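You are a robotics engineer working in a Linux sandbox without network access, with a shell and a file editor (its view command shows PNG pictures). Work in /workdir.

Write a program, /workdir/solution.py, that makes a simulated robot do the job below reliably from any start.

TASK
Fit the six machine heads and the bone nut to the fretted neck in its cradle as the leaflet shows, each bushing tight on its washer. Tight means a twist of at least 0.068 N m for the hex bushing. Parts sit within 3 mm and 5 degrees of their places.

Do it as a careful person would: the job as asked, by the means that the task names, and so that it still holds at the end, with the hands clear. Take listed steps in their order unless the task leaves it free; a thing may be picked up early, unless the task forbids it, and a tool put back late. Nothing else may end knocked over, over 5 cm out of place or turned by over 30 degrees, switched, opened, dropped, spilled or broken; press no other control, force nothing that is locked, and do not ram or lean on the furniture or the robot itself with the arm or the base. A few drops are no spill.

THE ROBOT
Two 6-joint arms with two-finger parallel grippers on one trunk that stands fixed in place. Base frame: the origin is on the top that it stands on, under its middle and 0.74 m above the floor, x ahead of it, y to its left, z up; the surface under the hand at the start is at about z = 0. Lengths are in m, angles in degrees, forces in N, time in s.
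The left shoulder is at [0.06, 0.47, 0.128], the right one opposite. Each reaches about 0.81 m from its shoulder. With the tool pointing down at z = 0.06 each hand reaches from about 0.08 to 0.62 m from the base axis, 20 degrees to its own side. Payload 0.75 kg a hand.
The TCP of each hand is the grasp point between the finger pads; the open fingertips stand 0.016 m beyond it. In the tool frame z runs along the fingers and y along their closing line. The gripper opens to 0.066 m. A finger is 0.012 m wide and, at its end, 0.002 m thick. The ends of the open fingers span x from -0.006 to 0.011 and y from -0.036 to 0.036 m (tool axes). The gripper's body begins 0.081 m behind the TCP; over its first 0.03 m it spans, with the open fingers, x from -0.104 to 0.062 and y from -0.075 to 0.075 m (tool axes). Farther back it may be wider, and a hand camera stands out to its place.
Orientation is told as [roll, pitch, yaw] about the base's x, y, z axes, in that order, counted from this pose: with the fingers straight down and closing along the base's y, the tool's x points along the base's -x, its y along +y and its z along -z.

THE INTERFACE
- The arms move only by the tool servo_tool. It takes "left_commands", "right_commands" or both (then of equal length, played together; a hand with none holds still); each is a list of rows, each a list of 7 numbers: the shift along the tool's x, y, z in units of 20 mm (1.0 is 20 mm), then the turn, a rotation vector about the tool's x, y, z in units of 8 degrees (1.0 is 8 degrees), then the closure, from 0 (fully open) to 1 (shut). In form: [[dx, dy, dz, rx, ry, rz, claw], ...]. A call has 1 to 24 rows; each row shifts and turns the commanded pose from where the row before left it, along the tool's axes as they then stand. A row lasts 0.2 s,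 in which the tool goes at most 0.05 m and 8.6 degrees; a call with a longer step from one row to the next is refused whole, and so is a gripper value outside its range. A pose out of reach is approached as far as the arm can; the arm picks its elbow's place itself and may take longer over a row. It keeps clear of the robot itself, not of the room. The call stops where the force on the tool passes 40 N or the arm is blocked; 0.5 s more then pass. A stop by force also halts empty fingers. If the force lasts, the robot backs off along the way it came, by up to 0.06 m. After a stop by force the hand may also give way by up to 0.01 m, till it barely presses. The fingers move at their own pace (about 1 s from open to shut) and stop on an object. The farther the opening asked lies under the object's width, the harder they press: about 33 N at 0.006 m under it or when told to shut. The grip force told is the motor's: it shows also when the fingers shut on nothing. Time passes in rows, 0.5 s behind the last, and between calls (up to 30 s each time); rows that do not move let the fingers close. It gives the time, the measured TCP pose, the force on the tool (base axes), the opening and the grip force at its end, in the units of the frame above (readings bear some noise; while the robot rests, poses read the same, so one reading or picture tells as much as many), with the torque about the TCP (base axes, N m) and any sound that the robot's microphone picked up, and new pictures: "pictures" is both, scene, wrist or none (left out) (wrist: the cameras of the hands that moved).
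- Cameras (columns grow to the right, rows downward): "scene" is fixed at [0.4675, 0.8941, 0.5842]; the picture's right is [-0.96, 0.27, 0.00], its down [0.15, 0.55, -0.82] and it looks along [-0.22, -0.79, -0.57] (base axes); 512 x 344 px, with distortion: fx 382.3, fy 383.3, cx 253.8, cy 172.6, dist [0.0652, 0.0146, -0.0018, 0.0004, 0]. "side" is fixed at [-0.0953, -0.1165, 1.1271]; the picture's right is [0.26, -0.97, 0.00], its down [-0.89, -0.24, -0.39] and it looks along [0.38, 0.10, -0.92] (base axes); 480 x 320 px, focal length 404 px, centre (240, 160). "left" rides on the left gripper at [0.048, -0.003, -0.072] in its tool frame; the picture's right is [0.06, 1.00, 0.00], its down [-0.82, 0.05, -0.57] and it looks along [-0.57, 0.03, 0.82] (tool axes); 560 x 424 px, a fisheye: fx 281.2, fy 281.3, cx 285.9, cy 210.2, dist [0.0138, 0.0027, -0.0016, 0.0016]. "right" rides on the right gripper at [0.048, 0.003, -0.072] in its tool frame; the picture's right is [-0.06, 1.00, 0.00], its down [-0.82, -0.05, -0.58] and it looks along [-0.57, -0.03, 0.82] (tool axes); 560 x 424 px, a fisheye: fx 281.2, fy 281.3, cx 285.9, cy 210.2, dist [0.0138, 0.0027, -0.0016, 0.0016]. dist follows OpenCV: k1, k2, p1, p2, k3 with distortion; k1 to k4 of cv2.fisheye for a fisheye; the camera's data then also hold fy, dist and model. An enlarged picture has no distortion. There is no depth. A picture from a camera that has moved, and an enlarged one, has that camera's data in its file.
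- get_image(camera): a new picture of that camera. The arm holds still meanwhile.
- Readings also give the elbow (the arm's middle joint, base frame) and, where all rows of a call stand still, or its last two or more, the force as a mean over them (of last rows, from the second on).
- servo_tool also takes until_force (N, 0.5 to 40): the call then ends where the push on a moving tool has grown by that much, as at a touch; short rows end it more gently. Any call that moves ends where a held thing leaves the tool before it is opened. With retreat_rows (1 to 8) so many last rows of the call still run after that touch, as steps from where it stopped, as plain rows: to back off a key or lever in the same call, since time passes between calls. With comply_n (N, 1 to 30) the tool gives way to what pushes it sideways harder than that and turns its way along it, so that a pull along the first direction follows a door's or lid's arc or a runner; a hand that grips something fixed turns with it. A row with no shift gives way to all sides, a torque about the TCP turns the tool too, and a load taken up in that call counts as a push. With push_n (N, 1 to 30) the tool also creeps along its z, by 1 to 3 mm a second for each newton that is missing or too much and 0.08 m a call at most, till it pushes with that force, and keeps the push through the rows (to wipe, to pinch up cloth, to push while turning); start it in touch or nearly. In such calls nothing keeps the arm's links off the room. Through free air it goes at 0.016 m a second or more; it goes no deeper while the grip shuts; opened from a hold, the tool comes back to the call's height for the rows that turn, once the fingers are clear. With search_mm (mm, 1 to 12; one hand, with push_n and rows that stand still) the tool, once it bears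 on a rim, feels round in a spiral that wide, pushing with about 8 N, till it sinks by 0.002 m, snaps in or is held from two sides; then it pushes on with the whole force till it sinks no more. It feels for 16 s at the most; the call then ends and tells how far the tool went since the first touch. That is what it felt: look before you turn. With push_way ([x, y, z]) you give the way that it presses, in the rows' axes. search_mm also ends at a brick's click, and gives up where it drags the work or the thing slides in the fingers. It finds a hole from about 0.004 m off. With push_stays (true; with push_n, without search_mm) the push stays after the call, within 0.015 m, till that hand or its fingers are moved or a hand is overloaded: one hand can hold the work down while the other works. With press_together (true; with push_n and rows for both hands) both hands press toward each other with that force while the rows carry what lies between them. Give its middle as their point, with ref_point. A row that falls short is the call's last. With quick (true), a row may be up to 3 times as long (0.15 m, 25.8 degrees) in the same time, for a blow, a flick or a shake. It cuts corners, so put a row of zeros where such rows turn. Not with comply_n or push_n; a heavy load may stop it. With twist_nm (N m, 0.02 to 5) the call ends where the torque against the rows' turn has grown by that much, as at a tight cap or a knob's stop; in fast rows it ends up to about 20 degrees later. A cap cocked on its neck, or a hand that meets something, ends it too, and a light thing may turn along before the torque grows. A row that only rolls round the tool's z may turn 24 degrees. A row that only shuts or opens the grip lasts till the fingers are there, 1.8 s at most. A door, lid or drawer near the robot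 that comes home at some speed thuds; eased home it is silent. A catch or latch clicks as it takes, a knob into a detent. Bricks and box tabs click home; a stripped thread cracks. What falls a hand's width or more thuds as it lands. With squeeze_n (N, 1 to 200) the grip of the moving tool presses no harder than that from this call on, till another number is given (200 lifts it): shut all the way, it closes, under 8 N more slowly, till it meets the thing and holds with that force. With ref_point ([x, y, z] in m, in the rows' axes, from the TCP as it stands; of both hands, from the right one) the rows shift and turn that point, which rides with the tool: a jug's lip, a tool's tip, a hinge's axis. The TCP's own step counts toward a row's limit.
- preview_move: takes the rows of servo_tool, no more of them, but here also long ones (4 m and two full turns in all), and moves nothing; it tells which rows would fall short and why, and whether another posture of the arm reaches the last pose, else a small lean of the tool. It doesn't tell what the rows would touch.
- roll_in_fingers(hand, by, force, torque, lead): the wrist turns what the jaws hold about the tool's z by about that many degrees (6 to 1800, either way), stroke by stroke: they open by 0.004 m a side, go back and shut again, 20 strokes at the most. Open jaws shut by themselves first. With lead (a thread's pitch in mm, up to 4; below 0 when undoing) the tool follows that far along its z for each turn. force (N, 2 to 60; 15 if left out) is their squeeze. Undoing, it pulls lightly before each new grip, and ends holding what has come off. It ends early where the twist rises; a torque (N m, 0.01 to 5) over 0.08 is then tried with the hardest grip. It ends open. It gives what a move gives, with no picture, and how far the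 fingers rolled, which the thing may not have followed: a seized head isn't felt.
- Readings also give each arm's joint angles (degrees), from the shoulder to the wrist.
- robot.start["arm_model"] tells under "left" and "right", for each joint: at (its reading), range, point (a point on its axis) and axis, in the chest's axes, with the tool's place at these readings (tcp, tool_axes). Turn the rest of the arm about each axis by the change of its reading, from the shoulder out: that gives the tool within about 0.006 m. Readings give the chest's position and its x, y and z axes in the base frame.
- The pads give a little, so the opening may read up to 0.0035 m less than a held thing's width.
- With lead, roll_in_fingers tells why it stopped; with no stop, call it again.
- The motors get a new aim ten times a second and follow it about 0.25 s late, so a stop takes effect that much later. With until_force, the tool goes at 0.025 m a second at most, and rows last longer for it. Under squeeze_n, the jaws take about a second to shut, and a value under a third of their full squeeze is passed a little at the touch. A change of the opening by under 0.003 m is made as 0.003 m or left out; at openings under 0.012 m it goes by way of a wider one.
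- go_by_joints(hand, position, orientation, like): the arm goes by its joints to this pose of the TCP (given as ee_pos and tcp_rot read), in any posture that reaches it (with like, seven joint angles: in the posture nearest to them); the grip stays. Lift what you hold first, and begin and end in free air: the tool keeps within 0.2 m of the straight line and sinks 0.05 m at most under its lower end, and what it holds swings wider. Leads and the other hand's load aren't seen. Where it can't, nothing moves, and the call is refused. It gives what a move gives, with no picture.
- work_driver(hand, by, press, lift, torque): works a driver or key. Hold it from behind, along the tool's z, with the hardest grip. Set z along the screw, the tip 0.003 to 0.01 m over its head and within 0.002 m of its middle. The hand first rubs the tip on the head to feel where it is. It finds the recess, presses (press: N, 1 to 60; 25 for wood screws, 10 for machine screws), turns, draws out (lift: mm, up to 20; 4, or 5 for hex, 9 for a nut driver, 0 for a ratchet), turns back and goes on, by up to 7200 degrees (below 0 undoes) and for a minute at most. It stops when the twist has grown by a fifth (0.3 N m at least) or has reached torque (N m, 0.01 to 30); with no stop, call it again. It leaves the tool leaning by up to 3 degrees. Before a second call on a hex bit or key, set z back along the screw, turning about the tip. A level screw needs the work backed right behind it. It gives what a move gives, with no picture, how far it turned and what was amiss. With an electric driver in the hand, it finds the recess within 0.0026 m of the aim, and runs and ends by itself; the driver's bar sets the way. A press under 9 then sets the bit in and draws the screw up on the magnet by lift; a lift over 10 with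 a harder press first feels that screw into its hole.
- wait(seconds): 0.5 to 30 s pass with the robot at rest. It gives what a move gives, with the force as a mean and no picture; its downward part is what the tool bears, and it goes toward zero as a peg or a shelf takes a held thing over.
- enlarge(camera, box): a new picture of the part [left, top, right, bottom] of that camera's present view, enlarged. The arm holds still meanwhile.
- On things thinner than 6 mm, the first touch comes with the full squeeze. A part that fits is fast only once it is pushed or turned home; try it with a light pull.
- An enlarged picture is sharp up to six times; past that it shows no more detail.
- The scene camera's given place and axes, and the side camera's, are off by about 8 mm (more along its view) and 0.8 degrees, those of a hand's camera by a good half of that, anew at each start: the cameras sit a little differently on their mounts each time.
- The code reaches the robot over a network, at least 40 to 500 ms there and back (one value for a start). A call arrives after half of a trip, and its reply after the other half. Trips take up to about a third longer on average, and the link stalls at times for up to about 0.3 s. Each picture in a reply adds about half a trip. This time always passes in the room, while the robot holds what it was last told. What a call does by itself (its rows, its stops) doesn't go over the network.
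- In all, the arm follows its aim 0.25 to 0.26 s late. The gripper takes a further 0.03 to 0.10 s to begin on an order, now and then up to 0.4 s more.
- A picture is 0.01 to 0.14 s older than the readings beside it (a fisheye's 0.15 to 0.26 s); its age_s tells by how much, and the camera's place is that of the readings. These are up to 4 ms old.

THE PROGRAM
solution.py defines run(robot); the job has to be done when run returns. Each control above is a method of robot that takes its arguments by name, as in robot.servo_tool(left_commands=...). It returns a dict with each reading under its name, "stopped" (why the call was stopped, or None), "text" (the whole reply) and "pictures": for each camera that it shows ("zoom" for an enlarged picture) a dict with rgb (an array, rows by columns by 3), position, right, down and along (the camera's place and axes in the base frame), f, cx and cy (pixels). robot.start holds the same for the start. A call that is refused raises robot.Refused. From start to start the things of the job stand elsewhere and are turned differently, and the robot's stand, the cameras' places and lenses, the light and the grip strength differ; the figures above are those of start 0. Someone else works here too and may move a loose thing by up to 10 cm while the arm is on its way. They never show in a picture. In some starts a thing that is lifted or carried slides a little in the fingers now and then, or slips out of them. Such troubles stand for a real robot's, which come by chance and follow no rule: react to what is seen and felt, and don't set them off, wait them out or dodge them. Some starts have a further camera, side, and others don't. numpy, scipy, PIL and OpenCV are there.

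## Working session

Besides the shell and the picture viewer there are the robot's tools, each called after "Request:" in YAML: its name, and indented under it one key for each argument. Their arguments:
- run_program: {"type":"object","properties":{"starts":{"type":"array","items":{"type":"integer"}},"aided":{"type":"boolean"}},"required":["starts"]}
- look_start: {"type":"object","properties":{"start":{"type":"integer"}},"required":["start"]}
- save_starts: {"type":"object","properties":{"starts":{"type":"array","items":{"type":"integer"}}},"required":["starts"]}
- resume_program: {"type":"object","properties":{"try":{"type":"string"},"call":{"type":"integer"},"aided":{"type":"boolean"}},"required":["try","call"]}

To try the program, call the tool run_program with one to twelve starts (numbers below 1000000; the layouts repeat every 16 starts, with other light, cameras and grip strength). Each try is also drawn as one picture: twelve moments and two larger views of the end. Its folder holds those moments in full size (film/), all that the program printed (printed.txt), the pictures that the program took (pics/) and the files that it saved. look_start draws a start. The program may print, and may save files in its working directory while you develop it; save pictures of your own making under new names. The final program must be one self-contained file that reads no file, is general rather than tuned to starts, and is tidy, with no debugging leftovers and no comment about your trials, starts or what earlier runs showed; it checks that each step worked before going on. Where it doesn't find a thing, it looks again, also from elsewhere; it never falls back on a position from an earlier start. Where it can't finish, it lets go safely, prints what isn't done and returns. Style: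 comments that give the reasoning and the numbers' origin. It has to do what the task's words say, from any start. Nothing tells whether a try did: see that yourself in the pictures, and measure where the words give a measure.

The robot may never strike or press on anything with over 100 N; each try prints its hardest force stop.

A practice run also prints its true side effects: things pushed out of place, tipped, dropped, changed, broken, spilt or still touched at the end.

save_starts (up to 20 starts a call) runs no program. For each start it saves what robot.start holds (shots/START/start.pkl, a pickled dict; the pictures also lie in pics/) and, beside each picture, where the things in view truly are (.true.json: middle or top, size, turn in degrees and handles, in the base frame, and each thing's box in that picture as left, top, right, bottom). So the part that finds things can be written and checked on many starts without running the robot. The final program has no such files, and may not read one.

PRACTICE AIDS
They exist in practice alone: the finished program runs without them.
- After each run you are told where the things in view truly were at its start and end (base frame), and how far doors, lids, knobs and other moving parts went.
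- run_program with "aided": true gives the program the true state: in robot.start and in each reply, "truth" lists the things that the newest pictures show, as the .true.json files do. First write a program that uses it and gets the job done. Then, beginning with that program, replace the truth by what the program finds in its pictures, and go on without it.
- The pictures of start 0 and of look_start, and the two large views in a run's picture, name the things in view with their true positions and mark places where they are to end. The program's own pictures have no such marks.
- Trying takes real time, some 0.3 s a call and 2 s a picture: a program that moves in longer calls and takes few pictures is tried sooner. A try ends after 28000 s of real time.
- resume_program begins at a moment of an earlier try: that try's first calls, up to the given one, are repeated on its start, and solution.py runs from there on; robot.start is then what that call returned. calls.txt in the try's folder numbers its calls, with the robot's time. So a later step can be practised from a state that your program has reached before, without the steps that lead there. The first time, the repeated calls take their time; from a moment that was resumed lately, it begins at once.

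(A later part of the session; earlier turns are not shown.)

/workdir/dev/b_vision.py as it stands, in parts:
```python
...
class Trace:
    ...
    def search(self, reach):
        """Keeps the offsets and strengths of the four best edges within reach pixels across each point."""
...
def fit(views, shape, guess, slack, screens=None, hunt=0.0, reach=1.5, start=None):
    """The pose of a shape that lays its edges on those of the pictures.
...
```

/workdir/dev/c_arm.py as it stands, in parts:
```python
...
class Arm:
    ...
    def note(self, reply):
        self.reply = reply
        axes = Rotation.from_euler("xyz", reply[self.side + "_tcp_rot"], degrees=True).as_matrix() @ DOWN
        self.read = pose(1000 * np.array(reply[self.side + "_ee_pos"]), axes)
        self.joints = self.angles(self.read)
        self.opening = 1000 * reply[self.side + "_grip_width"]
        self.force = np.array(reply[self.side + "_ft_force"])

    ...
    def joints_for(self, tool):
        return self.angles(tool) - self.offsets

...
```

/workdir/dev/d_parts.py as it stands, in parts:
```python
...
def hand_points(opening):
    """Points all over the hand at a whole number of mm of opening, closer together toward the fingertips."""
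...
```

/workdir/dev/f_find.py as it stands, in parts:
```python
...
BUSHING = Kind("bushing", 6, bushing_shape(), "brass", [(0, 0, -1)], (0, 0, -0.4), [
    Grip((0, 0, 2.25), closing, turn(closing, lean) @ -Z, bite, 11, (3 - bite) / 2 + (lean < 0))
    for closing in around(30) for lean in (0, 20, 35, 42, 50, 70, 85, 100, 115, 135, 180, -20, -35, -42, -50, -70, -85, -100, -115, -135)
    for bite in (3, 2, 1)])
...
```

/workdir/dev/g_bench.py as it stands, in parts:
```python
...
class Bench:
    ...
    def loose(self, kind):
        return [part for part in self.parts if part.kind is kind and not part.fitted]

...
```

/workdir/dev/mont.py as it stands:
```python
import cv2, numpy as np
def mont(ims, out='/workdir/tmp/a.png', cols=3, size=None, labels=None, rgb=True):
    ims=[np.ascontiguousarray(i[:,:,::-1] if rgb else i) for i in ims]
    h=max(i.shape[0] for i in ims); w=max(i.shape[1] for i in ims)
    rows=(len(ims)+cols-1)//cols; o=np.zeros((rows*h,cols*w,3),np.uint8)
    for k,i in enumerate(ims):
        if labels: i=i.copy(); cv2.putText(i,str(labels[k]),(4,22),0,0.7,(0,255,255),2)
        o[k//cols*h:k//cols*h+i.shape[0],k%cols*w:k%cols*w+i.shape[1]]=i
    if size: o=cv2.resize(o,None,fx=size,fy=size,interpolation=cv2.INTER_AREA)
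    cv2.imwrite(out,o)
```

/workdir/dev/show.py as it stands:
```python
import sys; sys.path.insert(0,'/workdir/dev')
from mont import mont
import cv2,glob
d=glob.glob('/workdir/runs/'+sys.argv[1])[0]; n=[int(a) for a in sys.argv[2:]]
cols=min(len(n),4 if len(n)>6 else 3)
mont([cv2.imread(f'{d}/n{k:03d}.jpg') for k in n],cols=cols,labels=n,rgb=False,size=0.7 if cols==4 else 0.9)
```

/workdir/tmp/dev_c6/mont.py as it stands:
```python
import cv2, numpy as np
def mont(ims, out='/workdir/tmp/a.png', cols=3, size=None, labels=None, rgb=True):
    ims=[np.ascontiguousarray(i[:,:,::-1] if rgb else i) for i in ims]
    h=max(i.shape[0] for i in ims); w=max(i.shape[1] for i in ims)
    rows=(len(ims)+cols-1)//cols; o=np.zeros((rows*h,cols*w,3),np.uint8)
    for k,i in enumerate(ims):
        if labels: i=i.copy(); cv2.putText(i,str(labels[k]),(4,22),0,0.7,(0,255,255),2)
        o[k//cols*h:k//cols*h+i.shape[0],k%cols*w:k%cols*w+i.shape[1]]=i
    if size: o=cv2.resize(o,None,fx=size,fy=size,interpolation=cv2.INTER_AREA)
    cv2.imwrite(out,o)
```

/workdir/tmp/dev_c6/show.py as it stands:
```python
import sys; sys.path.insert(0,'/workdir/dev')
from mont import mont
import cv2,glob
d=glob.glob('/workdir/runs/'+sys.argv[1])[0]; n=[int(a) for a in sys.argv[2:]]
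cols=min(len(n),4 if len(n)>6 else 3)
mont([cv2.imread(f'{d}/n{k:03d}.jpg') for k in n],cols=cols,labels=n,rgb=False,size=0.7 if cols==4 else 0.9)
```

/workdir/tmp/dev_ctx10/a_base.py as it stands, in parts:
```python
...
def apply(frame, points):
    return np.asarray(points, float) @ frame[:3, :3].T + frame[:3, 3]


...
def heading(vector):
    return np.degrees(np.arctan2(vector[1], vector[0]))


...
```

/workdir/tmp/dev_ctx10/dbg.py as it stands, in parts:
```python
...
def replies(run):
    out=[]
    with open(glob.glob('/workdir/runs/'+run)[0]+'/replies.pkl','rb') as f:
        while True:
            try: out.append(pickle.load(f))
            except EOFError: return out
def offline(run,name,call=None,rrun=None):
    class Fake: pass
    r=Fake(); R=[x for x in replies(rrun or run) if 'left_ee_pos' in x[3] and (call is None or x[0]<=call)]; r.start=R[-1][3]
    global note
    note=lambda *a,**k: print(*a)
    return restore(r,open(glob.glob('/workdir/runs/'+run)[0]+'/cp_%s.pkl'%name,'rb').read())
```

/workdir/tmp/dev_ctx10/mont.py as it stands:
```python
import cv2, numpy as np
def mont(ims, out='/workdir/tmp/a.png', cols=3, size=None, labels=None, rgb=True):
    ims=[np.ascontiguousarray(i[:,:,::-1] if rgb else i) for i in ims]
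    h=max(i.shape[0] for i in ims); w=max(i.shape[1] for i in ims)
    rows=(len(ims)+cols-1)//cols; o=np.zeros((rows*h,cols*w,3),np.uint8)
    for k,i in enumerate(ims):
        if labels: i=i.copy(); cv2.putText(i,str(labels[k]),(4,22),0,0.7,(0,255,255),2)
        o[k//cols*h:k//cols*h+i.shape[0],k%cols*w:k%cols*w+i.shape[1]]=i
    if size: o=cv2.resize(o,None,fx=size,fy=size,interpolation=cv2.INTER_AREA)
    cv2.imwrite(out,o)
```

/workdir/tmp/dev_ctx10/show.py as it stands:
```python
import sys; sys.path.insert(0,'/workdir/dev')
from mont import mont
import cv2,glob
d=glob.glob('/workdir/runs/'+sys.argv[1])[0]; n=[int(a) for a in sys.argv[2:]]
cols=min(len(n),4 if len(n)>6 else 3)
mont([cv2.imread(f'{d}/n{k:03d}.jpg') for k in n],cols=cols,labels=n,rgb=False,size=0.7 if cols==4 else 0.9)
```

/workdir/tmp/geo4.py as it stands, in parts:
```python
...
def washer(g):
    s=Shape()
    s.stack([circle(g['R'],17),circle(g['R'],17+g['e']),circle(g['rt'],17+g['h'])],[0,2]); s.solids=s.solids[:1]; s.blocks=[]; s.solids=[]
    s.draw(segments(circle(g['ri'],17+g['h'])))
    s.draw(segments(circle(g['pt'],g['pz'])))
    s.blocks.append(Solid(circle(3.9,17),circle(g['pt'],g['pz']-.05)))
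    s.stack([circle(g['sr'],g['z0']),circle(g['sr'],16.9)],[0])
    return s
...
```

Request:
resume_program:
  try: "037_start97"
  call: 616

```text
start 97: the program ran to its end; ended at 1170 s after 265 calls; force stops 0; side effects: none; picture: runs/038_start97/film.png
truly, at the start (base frame, m): fretted maple neck middle [0.403, -0.222, 0.014], turned -90.0 degrees; slotted bone nut middle [0.125, 0.094, 0.005], turned -167.0 degrees; machine head middle [0.142, 0.223, 0.02], turned 67.0 degrees; dished washer middle [0.457, 0.355, 0.018], turned -90.0 degrees; machine head middle [0.489, 0.092, 0.02], turned 51.0 degrees; dished washer middle [0.457, 0.321, 0.018], turned -90.0 degrees; machine head middle [0.363, 0.271, 0.02], turned 170.0 degrees; dished washer middle [0.457, 0.287, 0.018], turned -90.0 degrees; machine head middle [0.588, 0.198, 0.02], turned 140.0 degrees; dished washer middle [0.457, 0.253, 0.018], turned -90.0 degrees; machine head middle [0.222, 0.335, 0.02], turned -15.0 degrees; dished washer middle [0.457, 0.219, 0.018], turned -90.0 degrees; machine head middle [0.59, 0.334, 0.02], turned -104.0 degrees; dished washer middle [0.457, 0.185, 0.018], turned -90.0 degrees; hex bushing middle [0.369, 0.421, 0.005], turned -93.0 degrees; hex bushing middle [0.338, 0.36, 0.005], turned 23.0 degrees
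truly, at the end (base frame, m): fretted maple neck middle [0.298, -0.198, 0.047], turned -90.0 degrees; slotted bone nut middle [0.125, 0.094, 0.005], turned -167.0 degrees; machine head middle [0.265, 0.048, 0.042], turned 90.0 degrees; machine head middle [0.264, 0.088, 0.042], turned 90.0 degrees; machine head middle [0.33, 0.085, 0.042], turned -90.0 degrees; machine head middle [0.331, 0.046, 0.042], turned -89.0 degrees; dished washer middle [0.277, 0.047, 0.048], turned -120.0 degrees; machine head middle [0.331, 0.006, 0.042], turned -89.0 degrees; dished washer middle [0.317, 0.008, 0.048], turned 120.0 degrees; machine head middle [0.265, 0.009, 0.042], turned 86.0 degrees; dished washer middle [0.277, 0.007, 0.048], turned 136.0 degrees; hex bushing middle [0.369, 0.421, 0.005], turned -93.0 degrees; hex bushing middle [0.338, 0.36, 0.005], turned 23.0 degrees; hex bushing middle [0.478, 0.045, 0.005], turned 35.0 degrees; hex bushing middle [0.321, 0.431, 0.005], turned 29.0 degrees; hex bushing middle [0.311, 0.246, 0.005], turned -131.0 degrees
end
```

```bash
cd /workdir; grep -E "WASHER|TEST|GRAB|ROLL|GONE|MISHAP|STOPPED" runs/038_start97/log.txt | cut -c1-150
```

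```text
[3 837] WASHER 0.85 -0.25 neck z 32.33
[3 837] TEST torque
[14 849] GRAB 3.00 [ 0.26 -0.19  3.05] [ 0.29 -0.13  2.93] 9.20 [-1.4  3.5  3.6]
[15 851] ROLL -100 -0.04 9.20 [0.35 0.15 3.15]
[16 853] ROLL 160 -0.01 10.10 [-0.33 -0.32  2.96]
[17 855] ROLL -120 -0.05 9.20 [-0.3  -0.02  2.71]
[18 857] ROLL 140 0.02 9.20 [-1.49 -1.49  2.65]
[23 862] WASHER 0.85 0.49 neck z 32.20
[23 862] TEST torque
[35 874] GRAB 3.00 [0.77 0.04 2.99] [0.28 0.08 3.4 ] 9.20 [-0.5 -0.9  2.2]
[36 876] ROLL -100 -0.10 10.10 [2.51 1.3  2.39]
[37 878] ROLL 160 -0.06 9.40 [-0.66 -0.73  2.52]
[38 880] ROLL -120 -0.00 9.20 [ 1.4  -0.51  2.51]
[39 882] ROLL 140 0.19 10.10 [-2.85 -1.25  2.45]
[44 888] WASHER 0.83 0.17 neck z 32.31
[44 888] TEST torque
[52 898] GRAB 3.00 [0.37 0.24 3.46] [0.21 0.25 3.26] 9.20 [-2.2  3.8  0.5]
[53 899] ROLL -100 -0.08 9.20 [0.48 0.24 3.28]
[54 901] ROLL 160 0.05 9.20 [-0.78 -1.09  2.68]
[55 903] ROLL -120 -0.07 9.20 [ 2.03 -0.19  2.7 ]
[56 905] ROLL 140 0.25 9.90 [-2.18 -1.17  2.52]
[61 911] WASHER 0.83 -0.64 neck z 33.84
[61 911] TEST torque
[68 920] GRAB 3.00 [ 0.03 -0.5   2.61] [-0.11  0.02  2.42] 9.20 [-2.9  6.2  0.7]
[69 922] ROLL -100 -0.03 9.20 [ 0.2  -0.04  2.55]
[70 924] ROLL 160 0.01 9.20 [-0.53 -0.55  2.57]
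[71 926] ROLL -120 0.01 9.20 [0.73 0.26 2.42]
[72 928] ROLL 140 0.15 10.10 [-1.4  -0.64  1.43]
[77 934] WASHER 0.83 -0.64 neck z 33.23
[77 934] TEST low 0.8
[84 942] GRAB 0.80 [ 0.03 -0.03  0.97] [-0.29  0.12 -0.7 ] 13.60 [-1.4  3.5  1.4]
[85 944] ROLL -120 -0.14 12.90 [-1.38 -1.31 -0.78]
[86 946] STOPPED servo_tool stopped in row 4 (left hand): the held thing left the tool; the commanded pose is now the measured one
[86 946] ROLL 100 0.04 0.00 [-11.82  -4.13  -0.81]
[91 951] WASHER 0.84 -0.89 neck z 33.58
[91 951] TEST low 0.4
[98 960] GRAB 0.40 [-0.37 -0.24  0.28] [ 0.02  0.23 -0.93] 13.60 [ 1.9 -4.7  4.9]
[99 962] ROLL -120 -0.17 12.90 [-1.14 -1.2  -0.85]
[100 964] STOPPED servo_tool stopped in row 4 (left hand): the held thing left the tool; the commanded pose is now the measured one
[100 964] ROLL 100 0.00 0.00 [-11.41  -4.52  -0.88]
[105 970] WASHER 0.84 -0.92 neck z 33.84
[105 970] TEST low 0.0
[113 980] GRAB 0.00 [ 1.04 -0.74  1.2 ] [ 0.5  -0.63  0.81] 9.20 [ 0.5 -1.8  4.7]
[114 982] ROLL -120 -0.04 9.20 [0.3  0.21 0.65]
[115 983] ROLL 100 0.20 9.20 [ 0.27 -0.41  0.63]
[120 988] WASHER 0.84 -0.22 neck z 32.73
[120 988] TEST low 0.0
[131 1001] GRAB 0.00 [ 0.78  0.23 -0.53] [ 0.8  -0.03  0.83] 9.20 [ 0.6 -2.8  1.1]
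[132 1002] ROLL -120 -0.02 9.20 [ 0.89 -0.16  0.66]
[133 1004] ROLL 100 0.09 9.20 [1.06 0.17 0.75]
[138 1010] WASHER 0.83 -0.22 neck z 32.48
[138 1010] TEST low -0.4
[146 1020] GRAB -0.40 [ 0.3  0.  -0.1] [-0.19 -0.62 -0.82] 12.90 [ 1.6 -4.6  3.9]
[147 1022] ROLL -120 0.05 13.10 [ 0.81  0.83 -0.81]
[148 1024] ROLL 100 0.03 13.30 [-0.69  0.81 -0.88]
[153 1028] WASHER 0.82 -0.47 neck z 32.51
[153 1028] TEST low -0.4
[159 1036] GRAB -0.40 [-0.04  0.53 -0.38] [-0.26  0.32 -0.73] 12.90 [-1.2  1.2  4.2]
[160 1038] ROLL -120 0.08 13.10 [ 0.87  0.82 -0.54]
[161 1040] ROLL 100 0.08 13.30 [ 0.12  0.11 -0.76]
[166 1044] WASHER 0.82 -0.39 neck z 32.54
[166 1044] TEST low -0.8
[171 1051] GRAB -0.80 [ 0.09  0.64 -0.59] [-0.26  0.32 -0.8 ] 12.90 [-0.2  1.1  1.8]
[172 1053] ROLL -120 0.06 13.10 [ 0.53  0.56 -0.81]
[173 1054] ROLL 100 0.05 13.30 [ 0.05 -0.25 -0.92]
[178 1058] WASHER 0.84 -0.84 neck z 32.98
[178 1058] TEST low -0.8
[185 1066] GRAB -0.80 [-0.05  0.68 -0.45] [-0.35  0.54 -0.58] 12.90 [ 0.9 -2.4  3.4]
[186 1068] ROLL -120 -0.01 9.20 [-0.04 -0.39  0.92]
[187 1070] ROLL 100 0.03 9.20 [-0.63  0.51  0.84]
[192 1074] WASHER 0.85 -0.52 neck z 32.92
[192 1074] TEST low -1.2
[197 1080] GRAB -1.20 [-0.35  0.56 -1.05] [-0.02  0.77 -1.04] 13.30 [-1.9  4.4  1. ]
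[198 1082] ROLL -120 -0.06 12.90 [ 0.03 -1.93 -0.8 ]
[199 1083] ROLL 100 0.05 12.90 [-0.5   0.53 -0.93]
[204 1088] WASHER 0.84 -0.39 neck z 32.60
[204 1088] TEST low -1.2
[214 1099] GRAB -1.20 [-0.53 -0.35 -0.73] [ 0.46 -0.25 -0.63] 12.60 [ 1.3 -0.9  7.3]
[215 1101] ROLL -120 0.01 12.60 [ 0.32 -2.55 -0.85]
[216 1102] ROLL 100 -0.02 12.60 [-1.49  0.24 -0.88]
[221 1108] WASHER 0.85 -0.32 neck z 32.74
[221 1108] TEST torque
[229 1117] GRAB 3.00 [-0.24  0.15  2.91] [-0.28  0.14  3.  ] 9.20 [0.4 1.2 1.3]
[230 1118] ROLL -100 -0.07 9.20 [ 0.19 -1.15  3.08]
[231 1120] ROLL 160 0.01 9.00 [0.66 0.34 2.46]
[232 1122] ROLL -120 -0.00 9.20 [-0.   -0.59  2.78]
[233 1124] ROLL 140 0.02 9.20 [ 0.84 -0.14  2.28]
[238 1130] WASHER 0.85 0.12 neck z 32.59
[238 1130] TEST torque
[245 1139] GRAB 3.00 [-0.25  0.6   3.17] [0.05 0.07 3.05] 9.20 [ 0.9 -1.2  2.3]
[246 1140] ROLL -100 -0.02 9.20 [0.34 0.05 2.93]
[247 1142] ROLL 160 0.08 9.20 [-0.32  0.53  2.7 ]
[248 1144] ROLL -120 0.02 9.20 [-0.32  0.38  3.  ]
[249 1146] ROLL 140 0.14 9.20 [-0.35  0.54  2.54]
[254 1152] WASHER 0.84 1.21 neck z 32.22
[254 1152] TEST torque
[259 1160] GRAB 3.00 [0.65 0.46 3.06] [-0.23  1.36  1.91] 9.20 [-3.8  7.8  1.5]
[260 1161] ROLL -100 -0.06 9.20 [-0.82  0.27  1.95]
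[261 1163] ROLL 160 0.10 10.10 [1.35 1.6  1.86]
[262 1165] ROLL -120 -0.04 9.20 [-0.55  0.67  1.93]
[263 1167] ROLL 140 0.04 10.10 [-1.94  0.5   1.05]
```

```bash
cd /workdir
awk '/CHECKPOINT 3/,0' runs/037_start111/log.txt | cut -c1-200 | head -70; grep -E "spot|large" runs/037_start111/log.txt | head -30 | cut -c1-160
```

```text
[207 371] CHECKPOINT 3
[207 371] plan machine head [304.73 396.03  -0.13] cost 2.01 direct left grip 12
[210 379] see 0.90 209 moved [-0.93  1.85  0.12] [-0.09  0.1   0.21] #79
[215 387] descend [-0.1  0.1  7.1] [-0.4 -1.   5. ] [-0.4  0.   2.3] -> [-0.03  0.02  0.59] 0.26
[216 388] gripped 4.10 33.20
[218 390] see 0.90 145 moved [0.05 0.04 0.33] [-0.12  0.12  0.06] #80
[218 390] in hand True [0.12 0.08 0.25] [-0.17 -0.19  0.03]
[220 395] see 0.94 336 moved [-0.43  0.23 -0.36] [-0.29 -0.    0.08] #81
[221 395] see 0.97 156 moved [-0.05  0.05  0.2 ] [ 0.09 -0.18 -0.12] #82
[221 395] in hand True [ 0.11 -0.02  0.09] [ 0.02 -0.12 -0.09]
[224 401] descend [3.9 0.3 6.8] -> [ 0.46 -1.18  3.52] 0.64
[227 404] sink 5.00 [ 0.5 -0.9  6.3  0. ] [ 0.7 -0.8  5.4  2.1] [0.  0.4 0.8 0.4]
[228 404] see 0.96 115 moved [-0.06  0.06  0.21] [ 0.02 -0.07  0.05] #83
[228 404] in hand True [ 0.14 -0.08 -0.11] [ 0.09 -0.09 -0.05]
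[228 404] sunk 4.23 [-0.    0.43  0.96] 0.49
[231 408] see 0.93 357 moved [-0.21 -0.2  -0.6 ] [-0.27 -0.22  0.06] #84
[232 408] see 0.90 296 moved [ 0.39 -0.28 -0.59] [-0.24  0.28  0.03] #85
[232 408] SEATED head [0.05 0.49 0.58] [ 0.09  0.15 -0.37]
[232 408] CHECKPOINT 4
[232 408] MISHAP no grip on a machine head suits its place
[233 416] plan machine head [305.73 342.79  -0.17] cost 0.50 direct left grip 42
[235 419] see 0.91 247 moved [-0.62  1.16  0.03] [ 0.07 -0.19 -0.1 ] #86
[241 428] descend [-0.7  0.2  8.6] [-1.2 -0.1  5.1] [-0.7  1.   1.4] -> [-0.33  0.47 -0.57] 0.52
[242 429] gripped 4.10 33.10
[244 431] see 0.91 110 moved [-0.21  0.1  -0.06] [ 0.11 -0.15 -0.03] #87
[244 431] in hand True [-0.29 -0.55 -0.55] [0.29 0.52 0.06]
[246 435] see 0.92 224 moved [-0.19  0.22 -0.07] [ 0.5   0.75 -0.03] #88
[247 435] see 0.95 109 moved [0.04 0.03 0.27] [0.05 0.08 0.04] #89
[247 435] in hand True [-0.27 -0.5  -0.8 ] [0.19 0.52 0.07]
[250 441] descend [-3.3  0.6  8.2] [0.6 1.2 4.6] -> [ 0.61 -0.41  3.08] 0.91
[254 445] sink 5.00 [0.5 0.3 5.7 0.6] [ 0.3 -0.1  3.5  1.4] [0.1 0.7 0.8 1.7] [-0.3  0.6  0.3  2.6]
[255 445] see 0.96 92 moved [0.02 0.03 0.01] [-0.03 -0.21 -0.02] #90
[255 445] in hand True [-0.18 -0.49 -0.86] [0.38 0.44 0.11]
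[255 445] sunk 4.66 [-0.24  0.66  0.4 ] 0.28
[258 448] see 0.94 324 moved [-0.08  0.23 -0.1 ] [ 0.34  0.8  -0.14] #91
[259 448] see 0.94 226 moved [ 0.03 -0.13 -0.72] [-0.62 -0.73  0.18] #92
[259 448] SEATED head [ 0.12 -0.32 -0.02] [0.73 0.85 0.9 ]
[259 448] CHECKPOINT 5
[259 448] MISHAP no grip on a machine head suits its place
[260 456] MISHAP no grip on a machine head suits its place
[261 463] MISHAP no grip on a machine head suits its place
[261 463] MISHAP no grip on a machine head suits its place
[261 463] MISHAP no grip on a machine head suits its place
[261 463] MISHAP no grip on a machine head suits its place
[261 463] MISHAP no grip on a machine head suits its place
[261 463] MISHAP no grip on a machine head suits its place
[261 463] MISHAP no grip on a machine head suits its place
[261 463] MISHAP no grip on a machine head suits its place
[261 463] FAILED machine head 6 no grip on a machine head suits its place
[7 9] large nest 0.30 0.34 [708.4  277.44  27.44] 8.70 [(277, 0.34)]
[9 13] large nest 0.55 0.97 [249.12  92.17  27.27] -2.84 [(92, 0.97)]
[51 108] large neck 0.81 0.97 [363.63  58.86  -1.42] 0.14 [(59, 0.97)]
[51 108] large strip 0.92 0.99 [428.29 322.38  -0.17] 0.52 [(322, 0.99)]
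[51 108] large leaflet 1.00 0.98 [483.88 178.6   -1.99] 1.40 [(156, 0.65), (179, 0.98), (217, 0.62), (237, 0.61), (244, 0.63), (260, 0.65), (260, 0.66), (261, 0
[54 116] spot white [305.29 343.81   6.  ] machine head 0.54 104 [308.81 329.72  12.61] -0.28 #24
[54 116] spot white [305.29 343.81   6.  ] machine head 0.92 113 [305.73 342.79  -0.17] 1.00 #25
[55 116] spot white [593.31 235.23   6.  ] machine head 0.40 110 [592.72 199.04   9.58] 0.02 #26
[55 116] spot white [593.31 235.23   6.  ] machine head 0.28 135 [582.47 229.36  10.54] -0.22 #27
[55 116] spot white [593.31 235.23   6.  ] nut 0.98 134 [591.66 234.25  -1.08] 1.00 #28
[56 116] spot white [304.26 398.43   6.  ] machine head 0.76 25 [302.28 383.9   30.62] -0.72 #29
[57 116] spot white [288.99 424.44   6.  ] machine head 0.89 33 [304.73 396.03  -0.13] 1.00 #30
[58 116] spot brass [429.24   1.78   6.  ] bushing 0.96 90 [430.62   3.08   4.31] 0.13 #31
[59 116] spot white [347.41 471.37   6.  ] machine head 0.49 60 [346.66 456.35  31.62] -0.75 #32
[59 116] spot white [347.41 471.37   6.  ] machine head 0.43 60 [348.5  458.04  30.32] -0.74 #33
[62 138] spot brass [249.05 233.18   6.  ] bushing 0.97 62 [248.93 234.47   5.36] 0.12 #35
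[63 138] spot brass [151.98 123.5    6.  ] bushing 0.61 103 [153.3  122.72   3.99] 0.14 #36
[66 144] spot white [208.   253.13   6.  ] machine head 0.50 221 [208.27 256.5   10.4 ] -0.01 #38
[66 144] spot white [208.   253.13   6.  ] machine head 0.91 244 [208.43 253.95  -0.53] 1.00 #39
[67 144] spot white [149.27 344.26   6.  ] machine head 0.84 215 [128.58 365.1    0.32] 1.00 #40
[68 144] spot white [568.25 286.21   6.  ] machine head 0.84 235 [593.19 303.22   1.05] 1.00 #41
[69 144] spot brass [156.81 123.23   6.  ] bushing 0.98 54 [157.69 121.3    5.28] 0.14 #42
[72 159] spot brass [634.22 367.82   6.  ] bushing 0.96 76 [636.09 368.28   6.03] 0.16 #44
[73 159] spot brass [637.35 422.93   6.  ] bushing 0.95 82 [638.65 422.99   5.88] 0.13 #45
[74 159] spot brass [600.98 375.74   6.  ] bushing 0.92 81 [601.81 376.59   6.12] 0.13 #46
[177 330] spot white [232.94 279.46   6.  ] machine head 0.88 293 [247.62 306.1   -0.03] 1.00 #71
```

```bash
cd /workdir && cat > tmp/t51.py <<'EOF'
exec(open('dev/dbg.py').read())
job=offline('037_start111','5')
for p in job.bench.parts: print(p.kind.name,p.fitted,p.frame[:3,3],p.frame[2],heading(p.frame[:3,0]))
print(job.bench.frames['strip'][:3,3])
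EOF
python3 tmp/t51.py; grep -nE "\[(6[0-9]|7[0-9]) " runs/037_start111/log.txt | cut -c1-160|tail -22; python3 dev/show.py 037_start111 32 33 34 37 39 40
```

```text
machine head True [230.6  97.8  22. ] [ 0.  0.  1. 22.] -179.4567236294312
bushing False [601.81 376.59   6.12] [-0.86 -0.49  0.13  6.12] 90.96477104410079
bushing False [638.65 422.99   5.88] [-0.86 -0.5   0.13  5.88] 141.24586449322234
bushing False [636.09 368.28   6.03] [-0.85 -0.49  0.16  6.03] -79.04482244731555
bushing False [157.69 121.3    5.28] [-0.85 -0.5   0.14  5.28] -115.56030403497758
machine head True [230.98  57.8   22.  ] [ 0.  0.  1. 22.] -179.4567236294312
machine head True [270.97  58.18  22.  ] [ 0.  0.  1. 22.] 0.5432763705688263
bushing False [248.93 234.47   5.36] [-0.86 -0.5   0.12  5.36] 63.196856282809144
bushing False [430.62   3.08   4.31] [-0.86 -0.49  0.13  4.31] -48.1872672859118
machine head True [270.6   98.17  22.  ] [ 0.  0.  1. 22.] 0.5432763705688263
nut False [591.66 234.25  -1.08] [ 0.01  0.01  1.   -1.08] 112.3378264023975
machine head True [230.22 137.79  22.  ] [ 0.  0.  1. 22.] -179.4567236294312
washer False [409.23 237.17  16.7 ] [-0.   0.   1.  16.7] 0.5187565752780946
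washer False [408.92 271.17  16.76] [-0.    0.    1.   16.76] 0.5187565752780946
washer False [408.61 305.17  16.82] [-0.    0.    1.   16.82] 0.5187565752780946
washer False [408.3  339.17  16.88] [-0.    0.    1.   16.88] 0.5187565752780946
washer False [407.99 373.17  16.94] [-0.    0.    1.   16.94] 0.5187565752780946
washer False [407.69 407.16  17.01] [-0.    0.    1.   17.01] 0.5187565752780946
machine head False [302.28 383.9   30.62] [-0.69 -0.   -0.72 30.62] 84.96523662728444
[428.29 322.38  -0.17]
43:[61 138] lookout #34
44:[62 138] spot brass [249.05 233.18   6.  ] bushing 0.97 62 [248.93 234.47   5.36] 0.12 #35
45:[63 138] spot brass [151.98 123.5    6.  ] bushing 0.61 103 [153.3  122.72   3.99] 0.14 #36
46:[65 144] lookout #37
47:[66 144] spot white [208.   253.13   6.  ] machine head 0.50 221 [208.27 256.5   10.4 ] -0.01 #38
48:[66 144] spot white [208.   253.13   6.  ] machine head 0.91 244 [208.43 253.95  -0.53] 1.00 #39
49:[67 144] spot white [149.27 344.26   6.  ] machine head 0.84 215 [128.58 365.1    0.32] 1.00 #40
50:[68 144] spot white [568.25 286.21   6.  ] machine head 0.84 235 [593.19 303.22   1.05] 1.00 #41
51:[69 144] spot brass [156.81 123.23   6.  ] bushing 0.98 54 [157.69 121.3    5.28] 0.14 #42
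52:[71 159] lookout #43
53:[72 159] spot brass [634.22 367.82   6.  ] bushing 0.96 76 [636.09 368.28   6.03] 0.16 #44
54:[73 159] spot brass [637.35 422.93   6.  ] bushing 0.95 82 [638.65 422.99   5.88] 0.13 #45
55:[74 159] spot brass [600.98 375.74   6.  ] bushing 0.92 81 [601.81 376.59   6.12] 0.13 #46
56:[74 159] CHECKPOINT 0
57:[74 159] plan machine head [593.19 303.22   1.05] cost 0.18 direct left grip 20
58:[76 168] see 0.93 349 moved [ 0.22 -0.26 -0.87] [-0.03 -0.01  0.18] #47
```

View /workdir/tmp/a.png

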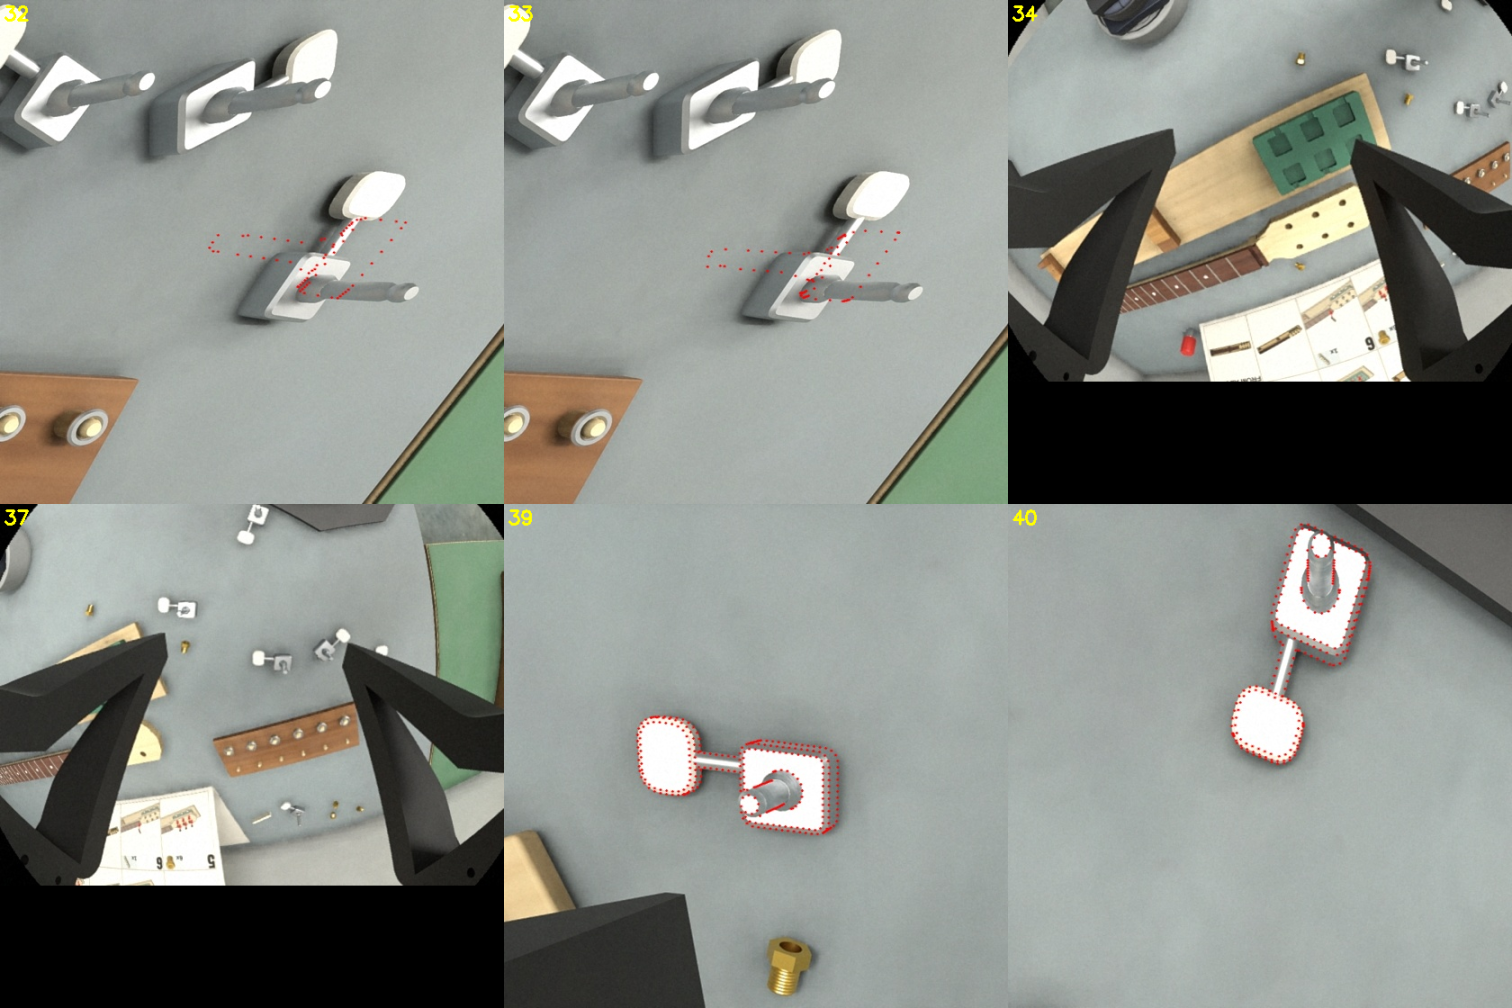

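```bash
cd /workdir && python3 - <<'EOF'
import glob,re
rows=[]
for f in sorted(glob.glob('runs/03[2-7]_*/log.txt'))+sorted(glob.glob('runs/028*/log.txt')):
    for l in open(f):
        m=re.search(r'spot \w+ \[[^\]]*\] ([a-z ]+) ([\d.]+) (\d+) \[([^\]]*)\] (\S+) #(\d+)',l)
        if m:
            k,s,c=m[1],float(m[2]),int(m[3])
            if s>(0.85 if k in('bushing','nut') else .76): rows.append((c*(s-.6),k,s,c,f[5:-8],m[4],m[5],m[6]))
rows.sort()
print(len(rows))
for r in rows[:22]: print('%.1f'%r[0],*r[1:])
EOF
awk '/CHECKPOINT 15/,0' runs/037_start136/log.txt | grep -vE "in hand|see 0|lookout" | cut -c1-170 | head -120
```

```text
773
5.4 machine head 0.77 32 035_start111 306.25 383.26  30.19 -0.71 29
7.6 bushing 0.88 27 033_start97 312.45 427.23   4.76 0.15 28
8.4 bushing 0.91 27 035_start97 312.25 427.07   4.75 0.15 30
8.4 machine head 0.88 30 035_start111 305.39 396.82  -0.29 1.00 30
8.4 bushing 0.89 29 037_start97 312.97 426.89   4.76 0.14 29
8.7 bushing 0.9 29 028_start33 312.95 427.84   4.69 0.14 28
9.0 bushing 0.99 23 032_start105 313.71 456.53   4.84 0.16 33
9.0 bushing 0.9 30 032_start97 312.65 426.49   4.46 0.13 28
9.4 bushing 0.86 36 028_start44 349.14 417.36   4.48 0.14 30
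9.6 bushing 0.89 33 035_start97 362.08 420.39   4.54 0.16 29
9.6 machine head 0.89 33 037_start111 304.73 396.03  -0.13 1.00 30
10.2 bushing 0.93 31 037_start136 213.21 359.7    4.84 0.16 32
10.5 bushing 0.9 35 037_start134 172.42 321.95   4.82 0.16 38
10.8 bushing 0.96 30 028_start40 213.65 360.03   4.97 0.15 30
10.8 bushing 0.96 30 034_start106 430.81 486.89   4.63 0.15 36
10.8 bushing 0.96 30 036_start106 431.28 487.36   4.84 0.15 38
10.9 bushing 0.93 33 032_start97 362.18 419.24   4.74 0.15 30
10.9 bushing 0.93 33 033_start97 362.28 420.06   4.94 0.16 31
10.9 bushing 0.93 33 036_start97 361.75 419.79   4.58 0.16 30
11.1 bushing 0.97 30 028_start41 313.13 456.3    4.9  0.17 34
11.1 bushing 0.97 30 037_start106 432.23 488.54   4.83 0.15 36
11.2 bushing 0.94 33 028_start33 362.58 420.69   4.66 0.15 30
[796 1131] CHECKPOINT 15
[796 1131] plan bushing [184.51 422.14   5.93] cost 4.18 direct left grip 608
[803 1158] descend [ 6.4 -5.6 50.6] [  7.7 -12.2  47.5] [ 12.5 -20.2  47.3] -> [ 13.14 -21.66  44.41] 9.51
[803 1158] MISHAP the fingers do not get to the bushing
[804 1160] plan bushing [183.64 421.92   3.76] cost 4.61 direct left grip 281
[811 1186] descend [ 6.1 -5.2 48.2] [ 10.6 -15.3  47.7] [ 13.3 -19.5  44.9] -> [ 13.14 -19.71  40.98] 8.60
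[811 1186] MISHAP the fingers do not get to the bushing
[812 1188] plan bushing [183.66 422.75   4.44] cost 6.69 direct left grip 608
[819 1215] descend [ 6.9 -3.7 50.1] [  8.5 -11.7  49.2] [ 13.3 -21.1  47.4] -> [ 13.26 -21.56  43.32] 8.92
[819 1215] MISHAP the fingers do not get to the bushing
[820 1217] plan bushing [183.37 421.7    3.83] cost 7.11 direct left grip 281
[827 1243] descend [ 5.9 -4.3 50.3] [  9.9 -15.1  50.7] [ 13.4 -20.6  49.9] -> [ 13.49 -20.7   46.2 ] 9.04
[827 1243] MISHAP the fingers do not get to the bushing
[828 1244] plan bushing [183.6  422.59   4.49] cost 7.90 via left grip 970
[834 1268] descend [2.  1.1 7. ] [0.1 0.4 5.9] [-1.3  1.2  2.9] -> [-0.22 -0.1   0.61] 0.81
[835 1269] gripped 12.70 32.50
[842 1278] descend [-1.6 -0.9  7.8] [-1.5  1.   5.6] [-0.7  0.2  3.4] -> [-1.11  0.76  0.88] 0.35
[844 1280] plan bushing [160.45 210.12   4.94] cost 4.25 via left grip 615
[852 1308] descend [0.4 2.3 3.9] [-0.9 -0.   4.9] [-0.4 -0.2  3.6] -> [-0.33 -0.29 -0.04] 0.16
[853 1309] gripped 10.50 33.20
[859 1319] descend [1.4 1.6 4.5] [1.4 1.6 4.5] [0.3 0.9 3. ] -> [-0.45  1.06  1.23] 0.46
[861 1321] plan bushing [329.6  331.06   4.94] cost 3.97 via left grip 615
[867 1343] descend [-1.1  0.5  5. ] [-0.6  1.   4.2] [ 1.6 -0.1  2.8] -> [0.62 0.2  0.47] 0.14
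[868 1344] gripped 10.50 32.60
[875 1351] descend [-0.4  1.1  5.9] [-0.5  1.2  5.5] [0.8 0.9 2.5] -> [-0.75  1.63  0.01] 0.56
[877 1354] plan bushing [329.   331.04   4.94] cost 3.97 via left grip 615
[885 1378] descend [-0.3 -0.1  5.2] [-0.3 -0.1  5.2] [0.1 0.  2.5] -> [-0.16  0.61 -0.17] 0.23
[886 1380] gripped 10.50 33.10
[893 1387] descend [-1.  -0.2  6.6] [-0.9 -0.3  5.2] [-2.3  0.4  2.6] -> [-0.43 -0.14  0.41] 0.23
[895 1389] plan bushing [329.48 329.49   4.94] cost 3.96 via left grip 615
[906 1417] descend [-0.6 -0.2  6. ] [-0.8 -0.1  4.1] [ 1.4 -0.7  3.1] -> [ 0.25 -0.71  0.4 ] 0.31
[907 1418] gripped 10.50 33.30
[913 1424] descend [-0.2  0.5  5.6] [-0.2  0.5  5.6] [-0.7  0.7  3.5] -> [-1.23  0.2   0.49] 0.31
[915 1427] MISHAP no grip on a bushing suits its place
[916 1428] plan bushing [329.14 330.61   4.94] cost 3.97 via left grip 615
[923 1451] descend [-1.8  0.7  4.3] [-0.   0.1  4.2] [0.7 0.  2.4] -> [-0.34  0.59  0.39] 0.33
[924 1452] gripped 10.50 32.50
[931 1459] descend [-1.8 -0.2  5.1] [-1.8 -0.2  5.1] [ 0.1 -0.6  3. ] -> [-1.1   0.02  0.43] 0.71
[933 1462] plan bushing [328.72 329.61   4.94] cost 3.97 via left grip 615
[940 1484] descend [-1.9 -0.3  6.4] [-0.2 -0.4  4.3] [0.9 0.  2.9] -> [-0.61 -0.35  0.5 ] 0.42
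[941 1485] gripped 10.50 33.30
[949 1493] descend [ 0.7 -0.3  5.8] [0.3 0.4 4.6] [-0.9  0.2  2.7] -> [-1.52  0.34 -0.04] 0.23
[951 1496] plan bushing [329.01 331.05   4.94] cost 3.97 via left grip 615
[962 1524] descend [-1.5  0.   6.1] [-1.6 -0.1  4.3] [ 1.5 -0.9  3.1] -> [ 0.24 -0.27  0.7 ] 0.40
[963 1525] gripped 10.50 33.50
[971 1533] descend [ 0.7 -0.   5.2] [ 0.7 -0.   5.2] [0.2 0.  3.6] -> [-0.38  0.3   0.75] 0.26
[973 1535] plan bushing [330.03 330.78   4.94] cost 3.96 via left grip 615
[983 1562] descend [-2.1 -0.3  5.7] [1.5 0.4 4.5] [ 0.7 -0.1  3.2] -> [-0.05 -0.3   0.82] 0.25
[984 1563] gripped 10.50 32.60
[991 1570] descend [1.  0.5 5.6] [ 0.8 -0.7  4. ] [ 0.7 -0.6  3.1] -> [-0.55 -0.08  0.8 ] 0.26
[993 1572] plan bushing [329.68 330.18   4.94] cost 3.96 via left grip 615
[999 1594] descend [-1.7  0.4  6.4] [-0.7 -0.3  4.1] [ 0.8 -0.6  2.7] -> [ 0.03 -0.33  0.41] 0.37
[1000 1595] gripped 10.50 33.10
[1007 1603] descend [-1.5 -0.3  5.3] [-1.5 -0.3  5.3] [-0.8 -0.3  1.9] -> [-0.29 -0.11  0.8 ] 0.36
[1009 1605] MISHAP no grip on a bushing suits its place
[1010 1606] plan bushing [329.88 330.11   4.94] cost 3.96 via left grip 615
[1017 1628] descend [-1.  -1.2  5.9] [ 0.9 -0.8  4.7] [ 0.3 -0.6  2.7] -> [ 0.11 -0.01  0.08] 0.43
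[1018 1629] gripped 10.50 32.80
[1025 1636] descend [1.2 0.2 5.5] [-0.1 -0.5  4.9] [-1.2 -0.2  2.6] -> [-2.    0.25  0.9 ] 0.37
[1027 1638] plan bushing [328.04 330.08   4.94] cost 3.98 via left grip 615
[1038 1664] descend [-1.3  0.4  4.7] [ 1.2 -0.1  3.8] [0.6 0.2 1.9] -> [ 0.61  0.57 -1.1 ] 0.27
[1039 1665] gripped 10.50 32.90
[1047 1673] descend [1.2 0.8 6.1] [0.5 1.  5.6] [0.7 1.3 2.9] -> [-0.69  0.55  0.49] 0.10
[1049 1675] plan bushing [328.86 329.56   4.94] cost 3.97 via left grip 615
[1056 1699] descend [-1.9  1.3  5. ] [1.4 0.6 4.5] [ 0.4 -0.6  2.9] -> [-0.32 -0.24  0.68] 0.34
[1057 1700] gripped 10.50 32.80
[1063 1706] descend [-0.1  1.   5.5] [-0.1  1.   5.5] [-0.2  0.9  4. ] -> [-1.39  1.33  0.37] 0.49
[1065 1708] plan bushing [328.81 331.5    4.94] cost 3.98 via left grip 615
[1073 1734] descend [-0.3  0.2  3.7] [-0.3  0.2  3.7] [-1.4  0.9  1.3] -> [ 0.23 -0.48 -0.26] 0.54
[1074 1735] gripped 10.50 33.10
[1080 1742] descend [0.6 1.2 5.2] [0.6 1.2 5.2] [-0.9  0.5  3.1] -> [0.52 0.06 0.33] 0.38
[1082 1744] plan bushing [330.65 330.04   4.94] cost 3.95 via left grip 615
[1088 1766] descend [0.6 0.7 4.6] [ 0.2 -0.   4.3] [-1.5  0.7  2.8] -> [0.71 0.08 0.11] 0.45
[1089 1767] gripped 10.50 32.90
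[1095 1773] descend [-0.8  0.3  5.4] [-0.8  0.3  5.4] [-0.6  0.5  1.5] -> [-0.41  0.36  0.99] 0.73
[1097 1775] MISHAP no grip on a bushing suits its place
[1098 1777] plan bushing [329.27 329.66   4.94] cost 3.96 via left grip 615
[1105 1800] descend [-1.7 -0.6  5.5] [-0.   0.4  3.6] [1.5 0.3 2.3] -> [0.06 0.12 0.46] 0.19
[1106 1801] gripped 10.50 33.80
[1113 1808] descend [0.9 1.2 5.8] [-0.9  0.6  4.4] [-2.3  1.   1.9] -> [-0.06 -0.1   0.63] 0.36
[1115 1811] plan bushing [330.04 329.91   4.94] cost 3.96 via left grip 615
[1125 1838] descend [-1.8 -0.8  5.6] [ 0.6 -0.   4.5] [-0.   0.4  2.7] -> [-0.49 -0.56 -0.38] 0.44
[1126 1839] gripped 10.50 32.90
[1132 1845] descend [-1.5 -1.5  5.2] [-1.5 -1.5  5.2] [-1.3 -1.1  3.8] -> [-1.43 -1.08  0.52] 0.26
[1134 1848] plan bushing [328.82 329.31   4.94] cost 3.97 via left grip 615
[1142 1871] descend [-1.5 -0.5  5.4] [-0.2  0.9  3.5] [ 0.5 -0.3  2.8] -> [-0.29  0.25  0.72] 0.41
[1143 1872] gripped 10.50 32.90
[1151 1880] descend [0.3 0.4 6. ] [-0.6 -0.9  4.7] [-1.3 -0.6  2.4] -> [-2.54 -0.44  0.24] 0.13
[1153 1882] plan bushing [327.55 329.59   4.94] cost 3.99 via left grip 615
[1160 1905] descend [-0.6 -0.8  5.8] [ 0.6 -0.2  5. ] [ 0.2 -0.   3.2] -> [-0.24  0.32 -0.37] 0.30
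[1161 1906] gripped 10.50 32.80
[1168 1912] descend [ 2.  -1.5  6.2] [ 0.6 -2.7  5.1] [-0.  -0.8  2.2] -> [-0.71 -0.27 -0.16] 0.11
[1170 1915] plan bushing [329.2  329.4    4.94] cost 3.96 via left grip 615
[1179 1940] descend [-1.8 -0.9  5.4] [ 0.2 -0.1  4.5] [ 0.2 -0.2  2.6] -> [ 0.12  0.42 -0.  ] 0.10
[1180 1941] gripped 10.50 32.60
[1186 1947] descend [ 0.3 -0.9  5.2] [ 0.3 -0.9  5.2] [-1.  -0.1  2.6] -> [-1.89  0.02  1.13] 0.39
[1188 1949] MISHAP no grip on a bushing suits its place
[1189 1951] plan bushing [327.86 329.44   4.94] cost 3.98 via left grip 615
[1196 1974] descend [-2.5  0.2  5.2] [0.5 0.3 4.4] [0.6 0.3 3.1] -> [-0.51  0.24  0.05] 0.34
[1197 1976] gripped 10.50 32.60
[1204 1982] descend [-0.2  0.6  3.9] [-0.2  0.6  3.9] [-0.4  0.2  3.6] -> [-2.05  1.04  0.04] 0.35
[1206 1985] plan bushing [327.94 330.86   4.94] cost 3.99 via left grip 615
[1212 2007] descend [-2.  -0.8  6.5] [-1.2  1.4  3.6] [ 2.6 -0.5  2.8] -> [-0.48 -0.39  0.65] 0.12
[1213 2008] gripped 10.50 32.60
[1220 2015] descend [0.6 0.1 5.6] [ 0.9 -0.1  4.5] [-0.1  0.2  2.6] -> [-0.74  0.49  0.77] 0.40
[1222 2018] plan bushing [329.73 331.23   4.94] cost 3.97 via left grip 615
[1228 2040] descend [-2.2  0.3  4.6] [ 0.  -0.7  4.7] [-0.4 -0.   2. ] -> [ 0.09 -0.1  -0.35] 0.45
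[1229 2042] gripped 10.50 33.20
[1237 2049] descend [0.3 1.  5.7] [0.1 1.1 3.8] [-0.4  1.3  3.3] -> [-1.59  2.25 -0.07] 0.53
[1239 2052] plan bushing [328.57 332.42   4.94] cost 3.99 via left grip 615
[1246 2076] descend [-1.1  0.7  5.3] [0.2 0.6 5. ] [-0.3  0.8  2.1] -> [ 0.07 -0.03 -0.17] 0.45
[1247 2077] gripped 10.50 32.50
[1254 2083] descend [ 1.4 -0.2  5.1] [-0.1  0.7  4.3] [0.5 0.6 4.1] -> [-1.66  0.94  0.05] 0.36
[1256 2086] plan bushing [328.36 330.82   4.94] cost 3.98 via left grip 615
[1264 2110] descend [-1.8 -0.   7.1] [-1.2 -0.1  3.5] [ 1.  -0.7  2.7] -> [0.69 0.15 0.45] 0.06
[1265 2111] gripped 10.50 33.40
[1271 2118] descend [0.2 0.7 5.4] [0.2 0.7 5.4] [-0.6  0.9  3. ] -> [-0.45 -0.18  0.63] 0.33
[1273 2120] MISHAP no grip on a bushing suits its place
[1274 2122] plan bushing [329.82 330.12   4.94] cost 3.96 via left grip 615
[1282 2145] descend [-2.5 -0.3  6.5] [0.9 0.4 4.7] [0.  0.1 3.6] -> [ 0.06 -0.37  0.51] 0.48
```

```bash
cd /workdir && cat > tmp/t52.py <<'EOF'
exec(open('dev/dbg.py').read())
import os,re
job=offline('037_start136','15')
arm=job.left
part=job.bench.loose(BUSHING)[0]; print(part.frame[:3,3])
for g in (608,281,970):
    t=part.frame@BUSHING.grips[g].hold
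    pts=apply(t,hand_points(19)); d=np.hypot(pts[:,0]-60,pts[:,1]-470); k=np.argmin(d)
    print(g,'joints',arm.joints_for(t),'z',t[:3,2],'x',t[:3,0],'nearest',d.min(),pts[k],hand_points(19)[k])
R=replies('037_start136')
for r in R:
    if r[0] in (797,799,803,805,807,811,829,834):
        arm.note(r[3]); pts=apply(arm.read,hand_points(19)); d=np.hypot(pts[:,0]-60,pts[:,1]-470); k=np.argmin(d)
        print(r[0],arm.joints,arm.read[:3,3],'nearest %.0f'%d.min(),pts[k],hand_points(19)[k],'elbow',r[3]['left_elbow'],[k for k in r[3] if not k.startswith(('left','right','chest'))])
# all runs: blocked descents
for f in sorted(glob.glob('runs/03[2-7]_*/log.txt'))+sorted(glob.glob('runs/028*/log.txt')):
    L=open(f).read().split('\n')
    for i,l in enumerate(L):
        if 'do not get to' in l:
            pl=[x for x in L[:i] if '] plan' in x][-1]; print(f[5:-8],pl[:90],L[i-1].split('->')[-1])
EOF
python3 tmp/t52.py; grep -n "" runs/037_start136/calls.txt | sed -n 797,801p | cut -c1-400
```

```text
[184.51 422.14   5.93]
608 joints [ -57.6     7.73  143.14   19.77   72.78 -164.54] z [-0.02  0.74 -0.68] x [ 0.02 -0.68 -0.74] nearest 96.57475332581649 [105.52 384.82  93.13] [-38.  80. -68.]
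281 joints [-55.91   3.34 145.13  18.61  67.95  17.93] z [-0.02  0.65 -0.76] x [-0.02  0.76  0.65] nearest 92.01723557100557 [105.38 389.95  91.62] [ 38. -80. -68.]
970 joints [-14.91   6.13 138.24  -6.55  71.88  -4.38] z [-0.6  0.1 -0.8] x [-0.79  0.1   0.6 ] nearest 125.28368819601678 [180.33 435.12   8.59] [ 8.75 10.87 15.99]
797 [ -57.58  -22.3   133.21   19.56   99.01 -153.94] [183.4 398.7 158.9] nearest 90 [141.64 433.28 293.07] [-109.   31.  -90.] elbow [0.0288, 0.519, 0.428] ['stopped', 't']
797:797 1152.3 s servo_tool
798:798 1153.5 s servo_tool
799:799 1153.6 s enlarge
800:800 1154.7 s servo_tool
801:801 1155.9 s servo_toolTraceback (most recent call last):
  File "/workdir/tmp/t52.py", line 13, in <module>
    arm.note(r[3]); pts=apply(arm.read,hand_points(19)); d=np.hypot(pts[:,0]-60,pts[:,1]-470); k=np.argmin(d)
    ~~~~~~~~^^^^^^
  File "/workdir/dev/c_arm.py", line 36, in note
    axes = Rotation.from_euler("xyz", reply[self.side + "_tcp_rot"], degrees=True).as_matrix() @ DOWN
                                      ~~~~~^^^^^^^^^^^^^^^^^^^^^^^^
KeyError: 'left_tcp_rot'
```

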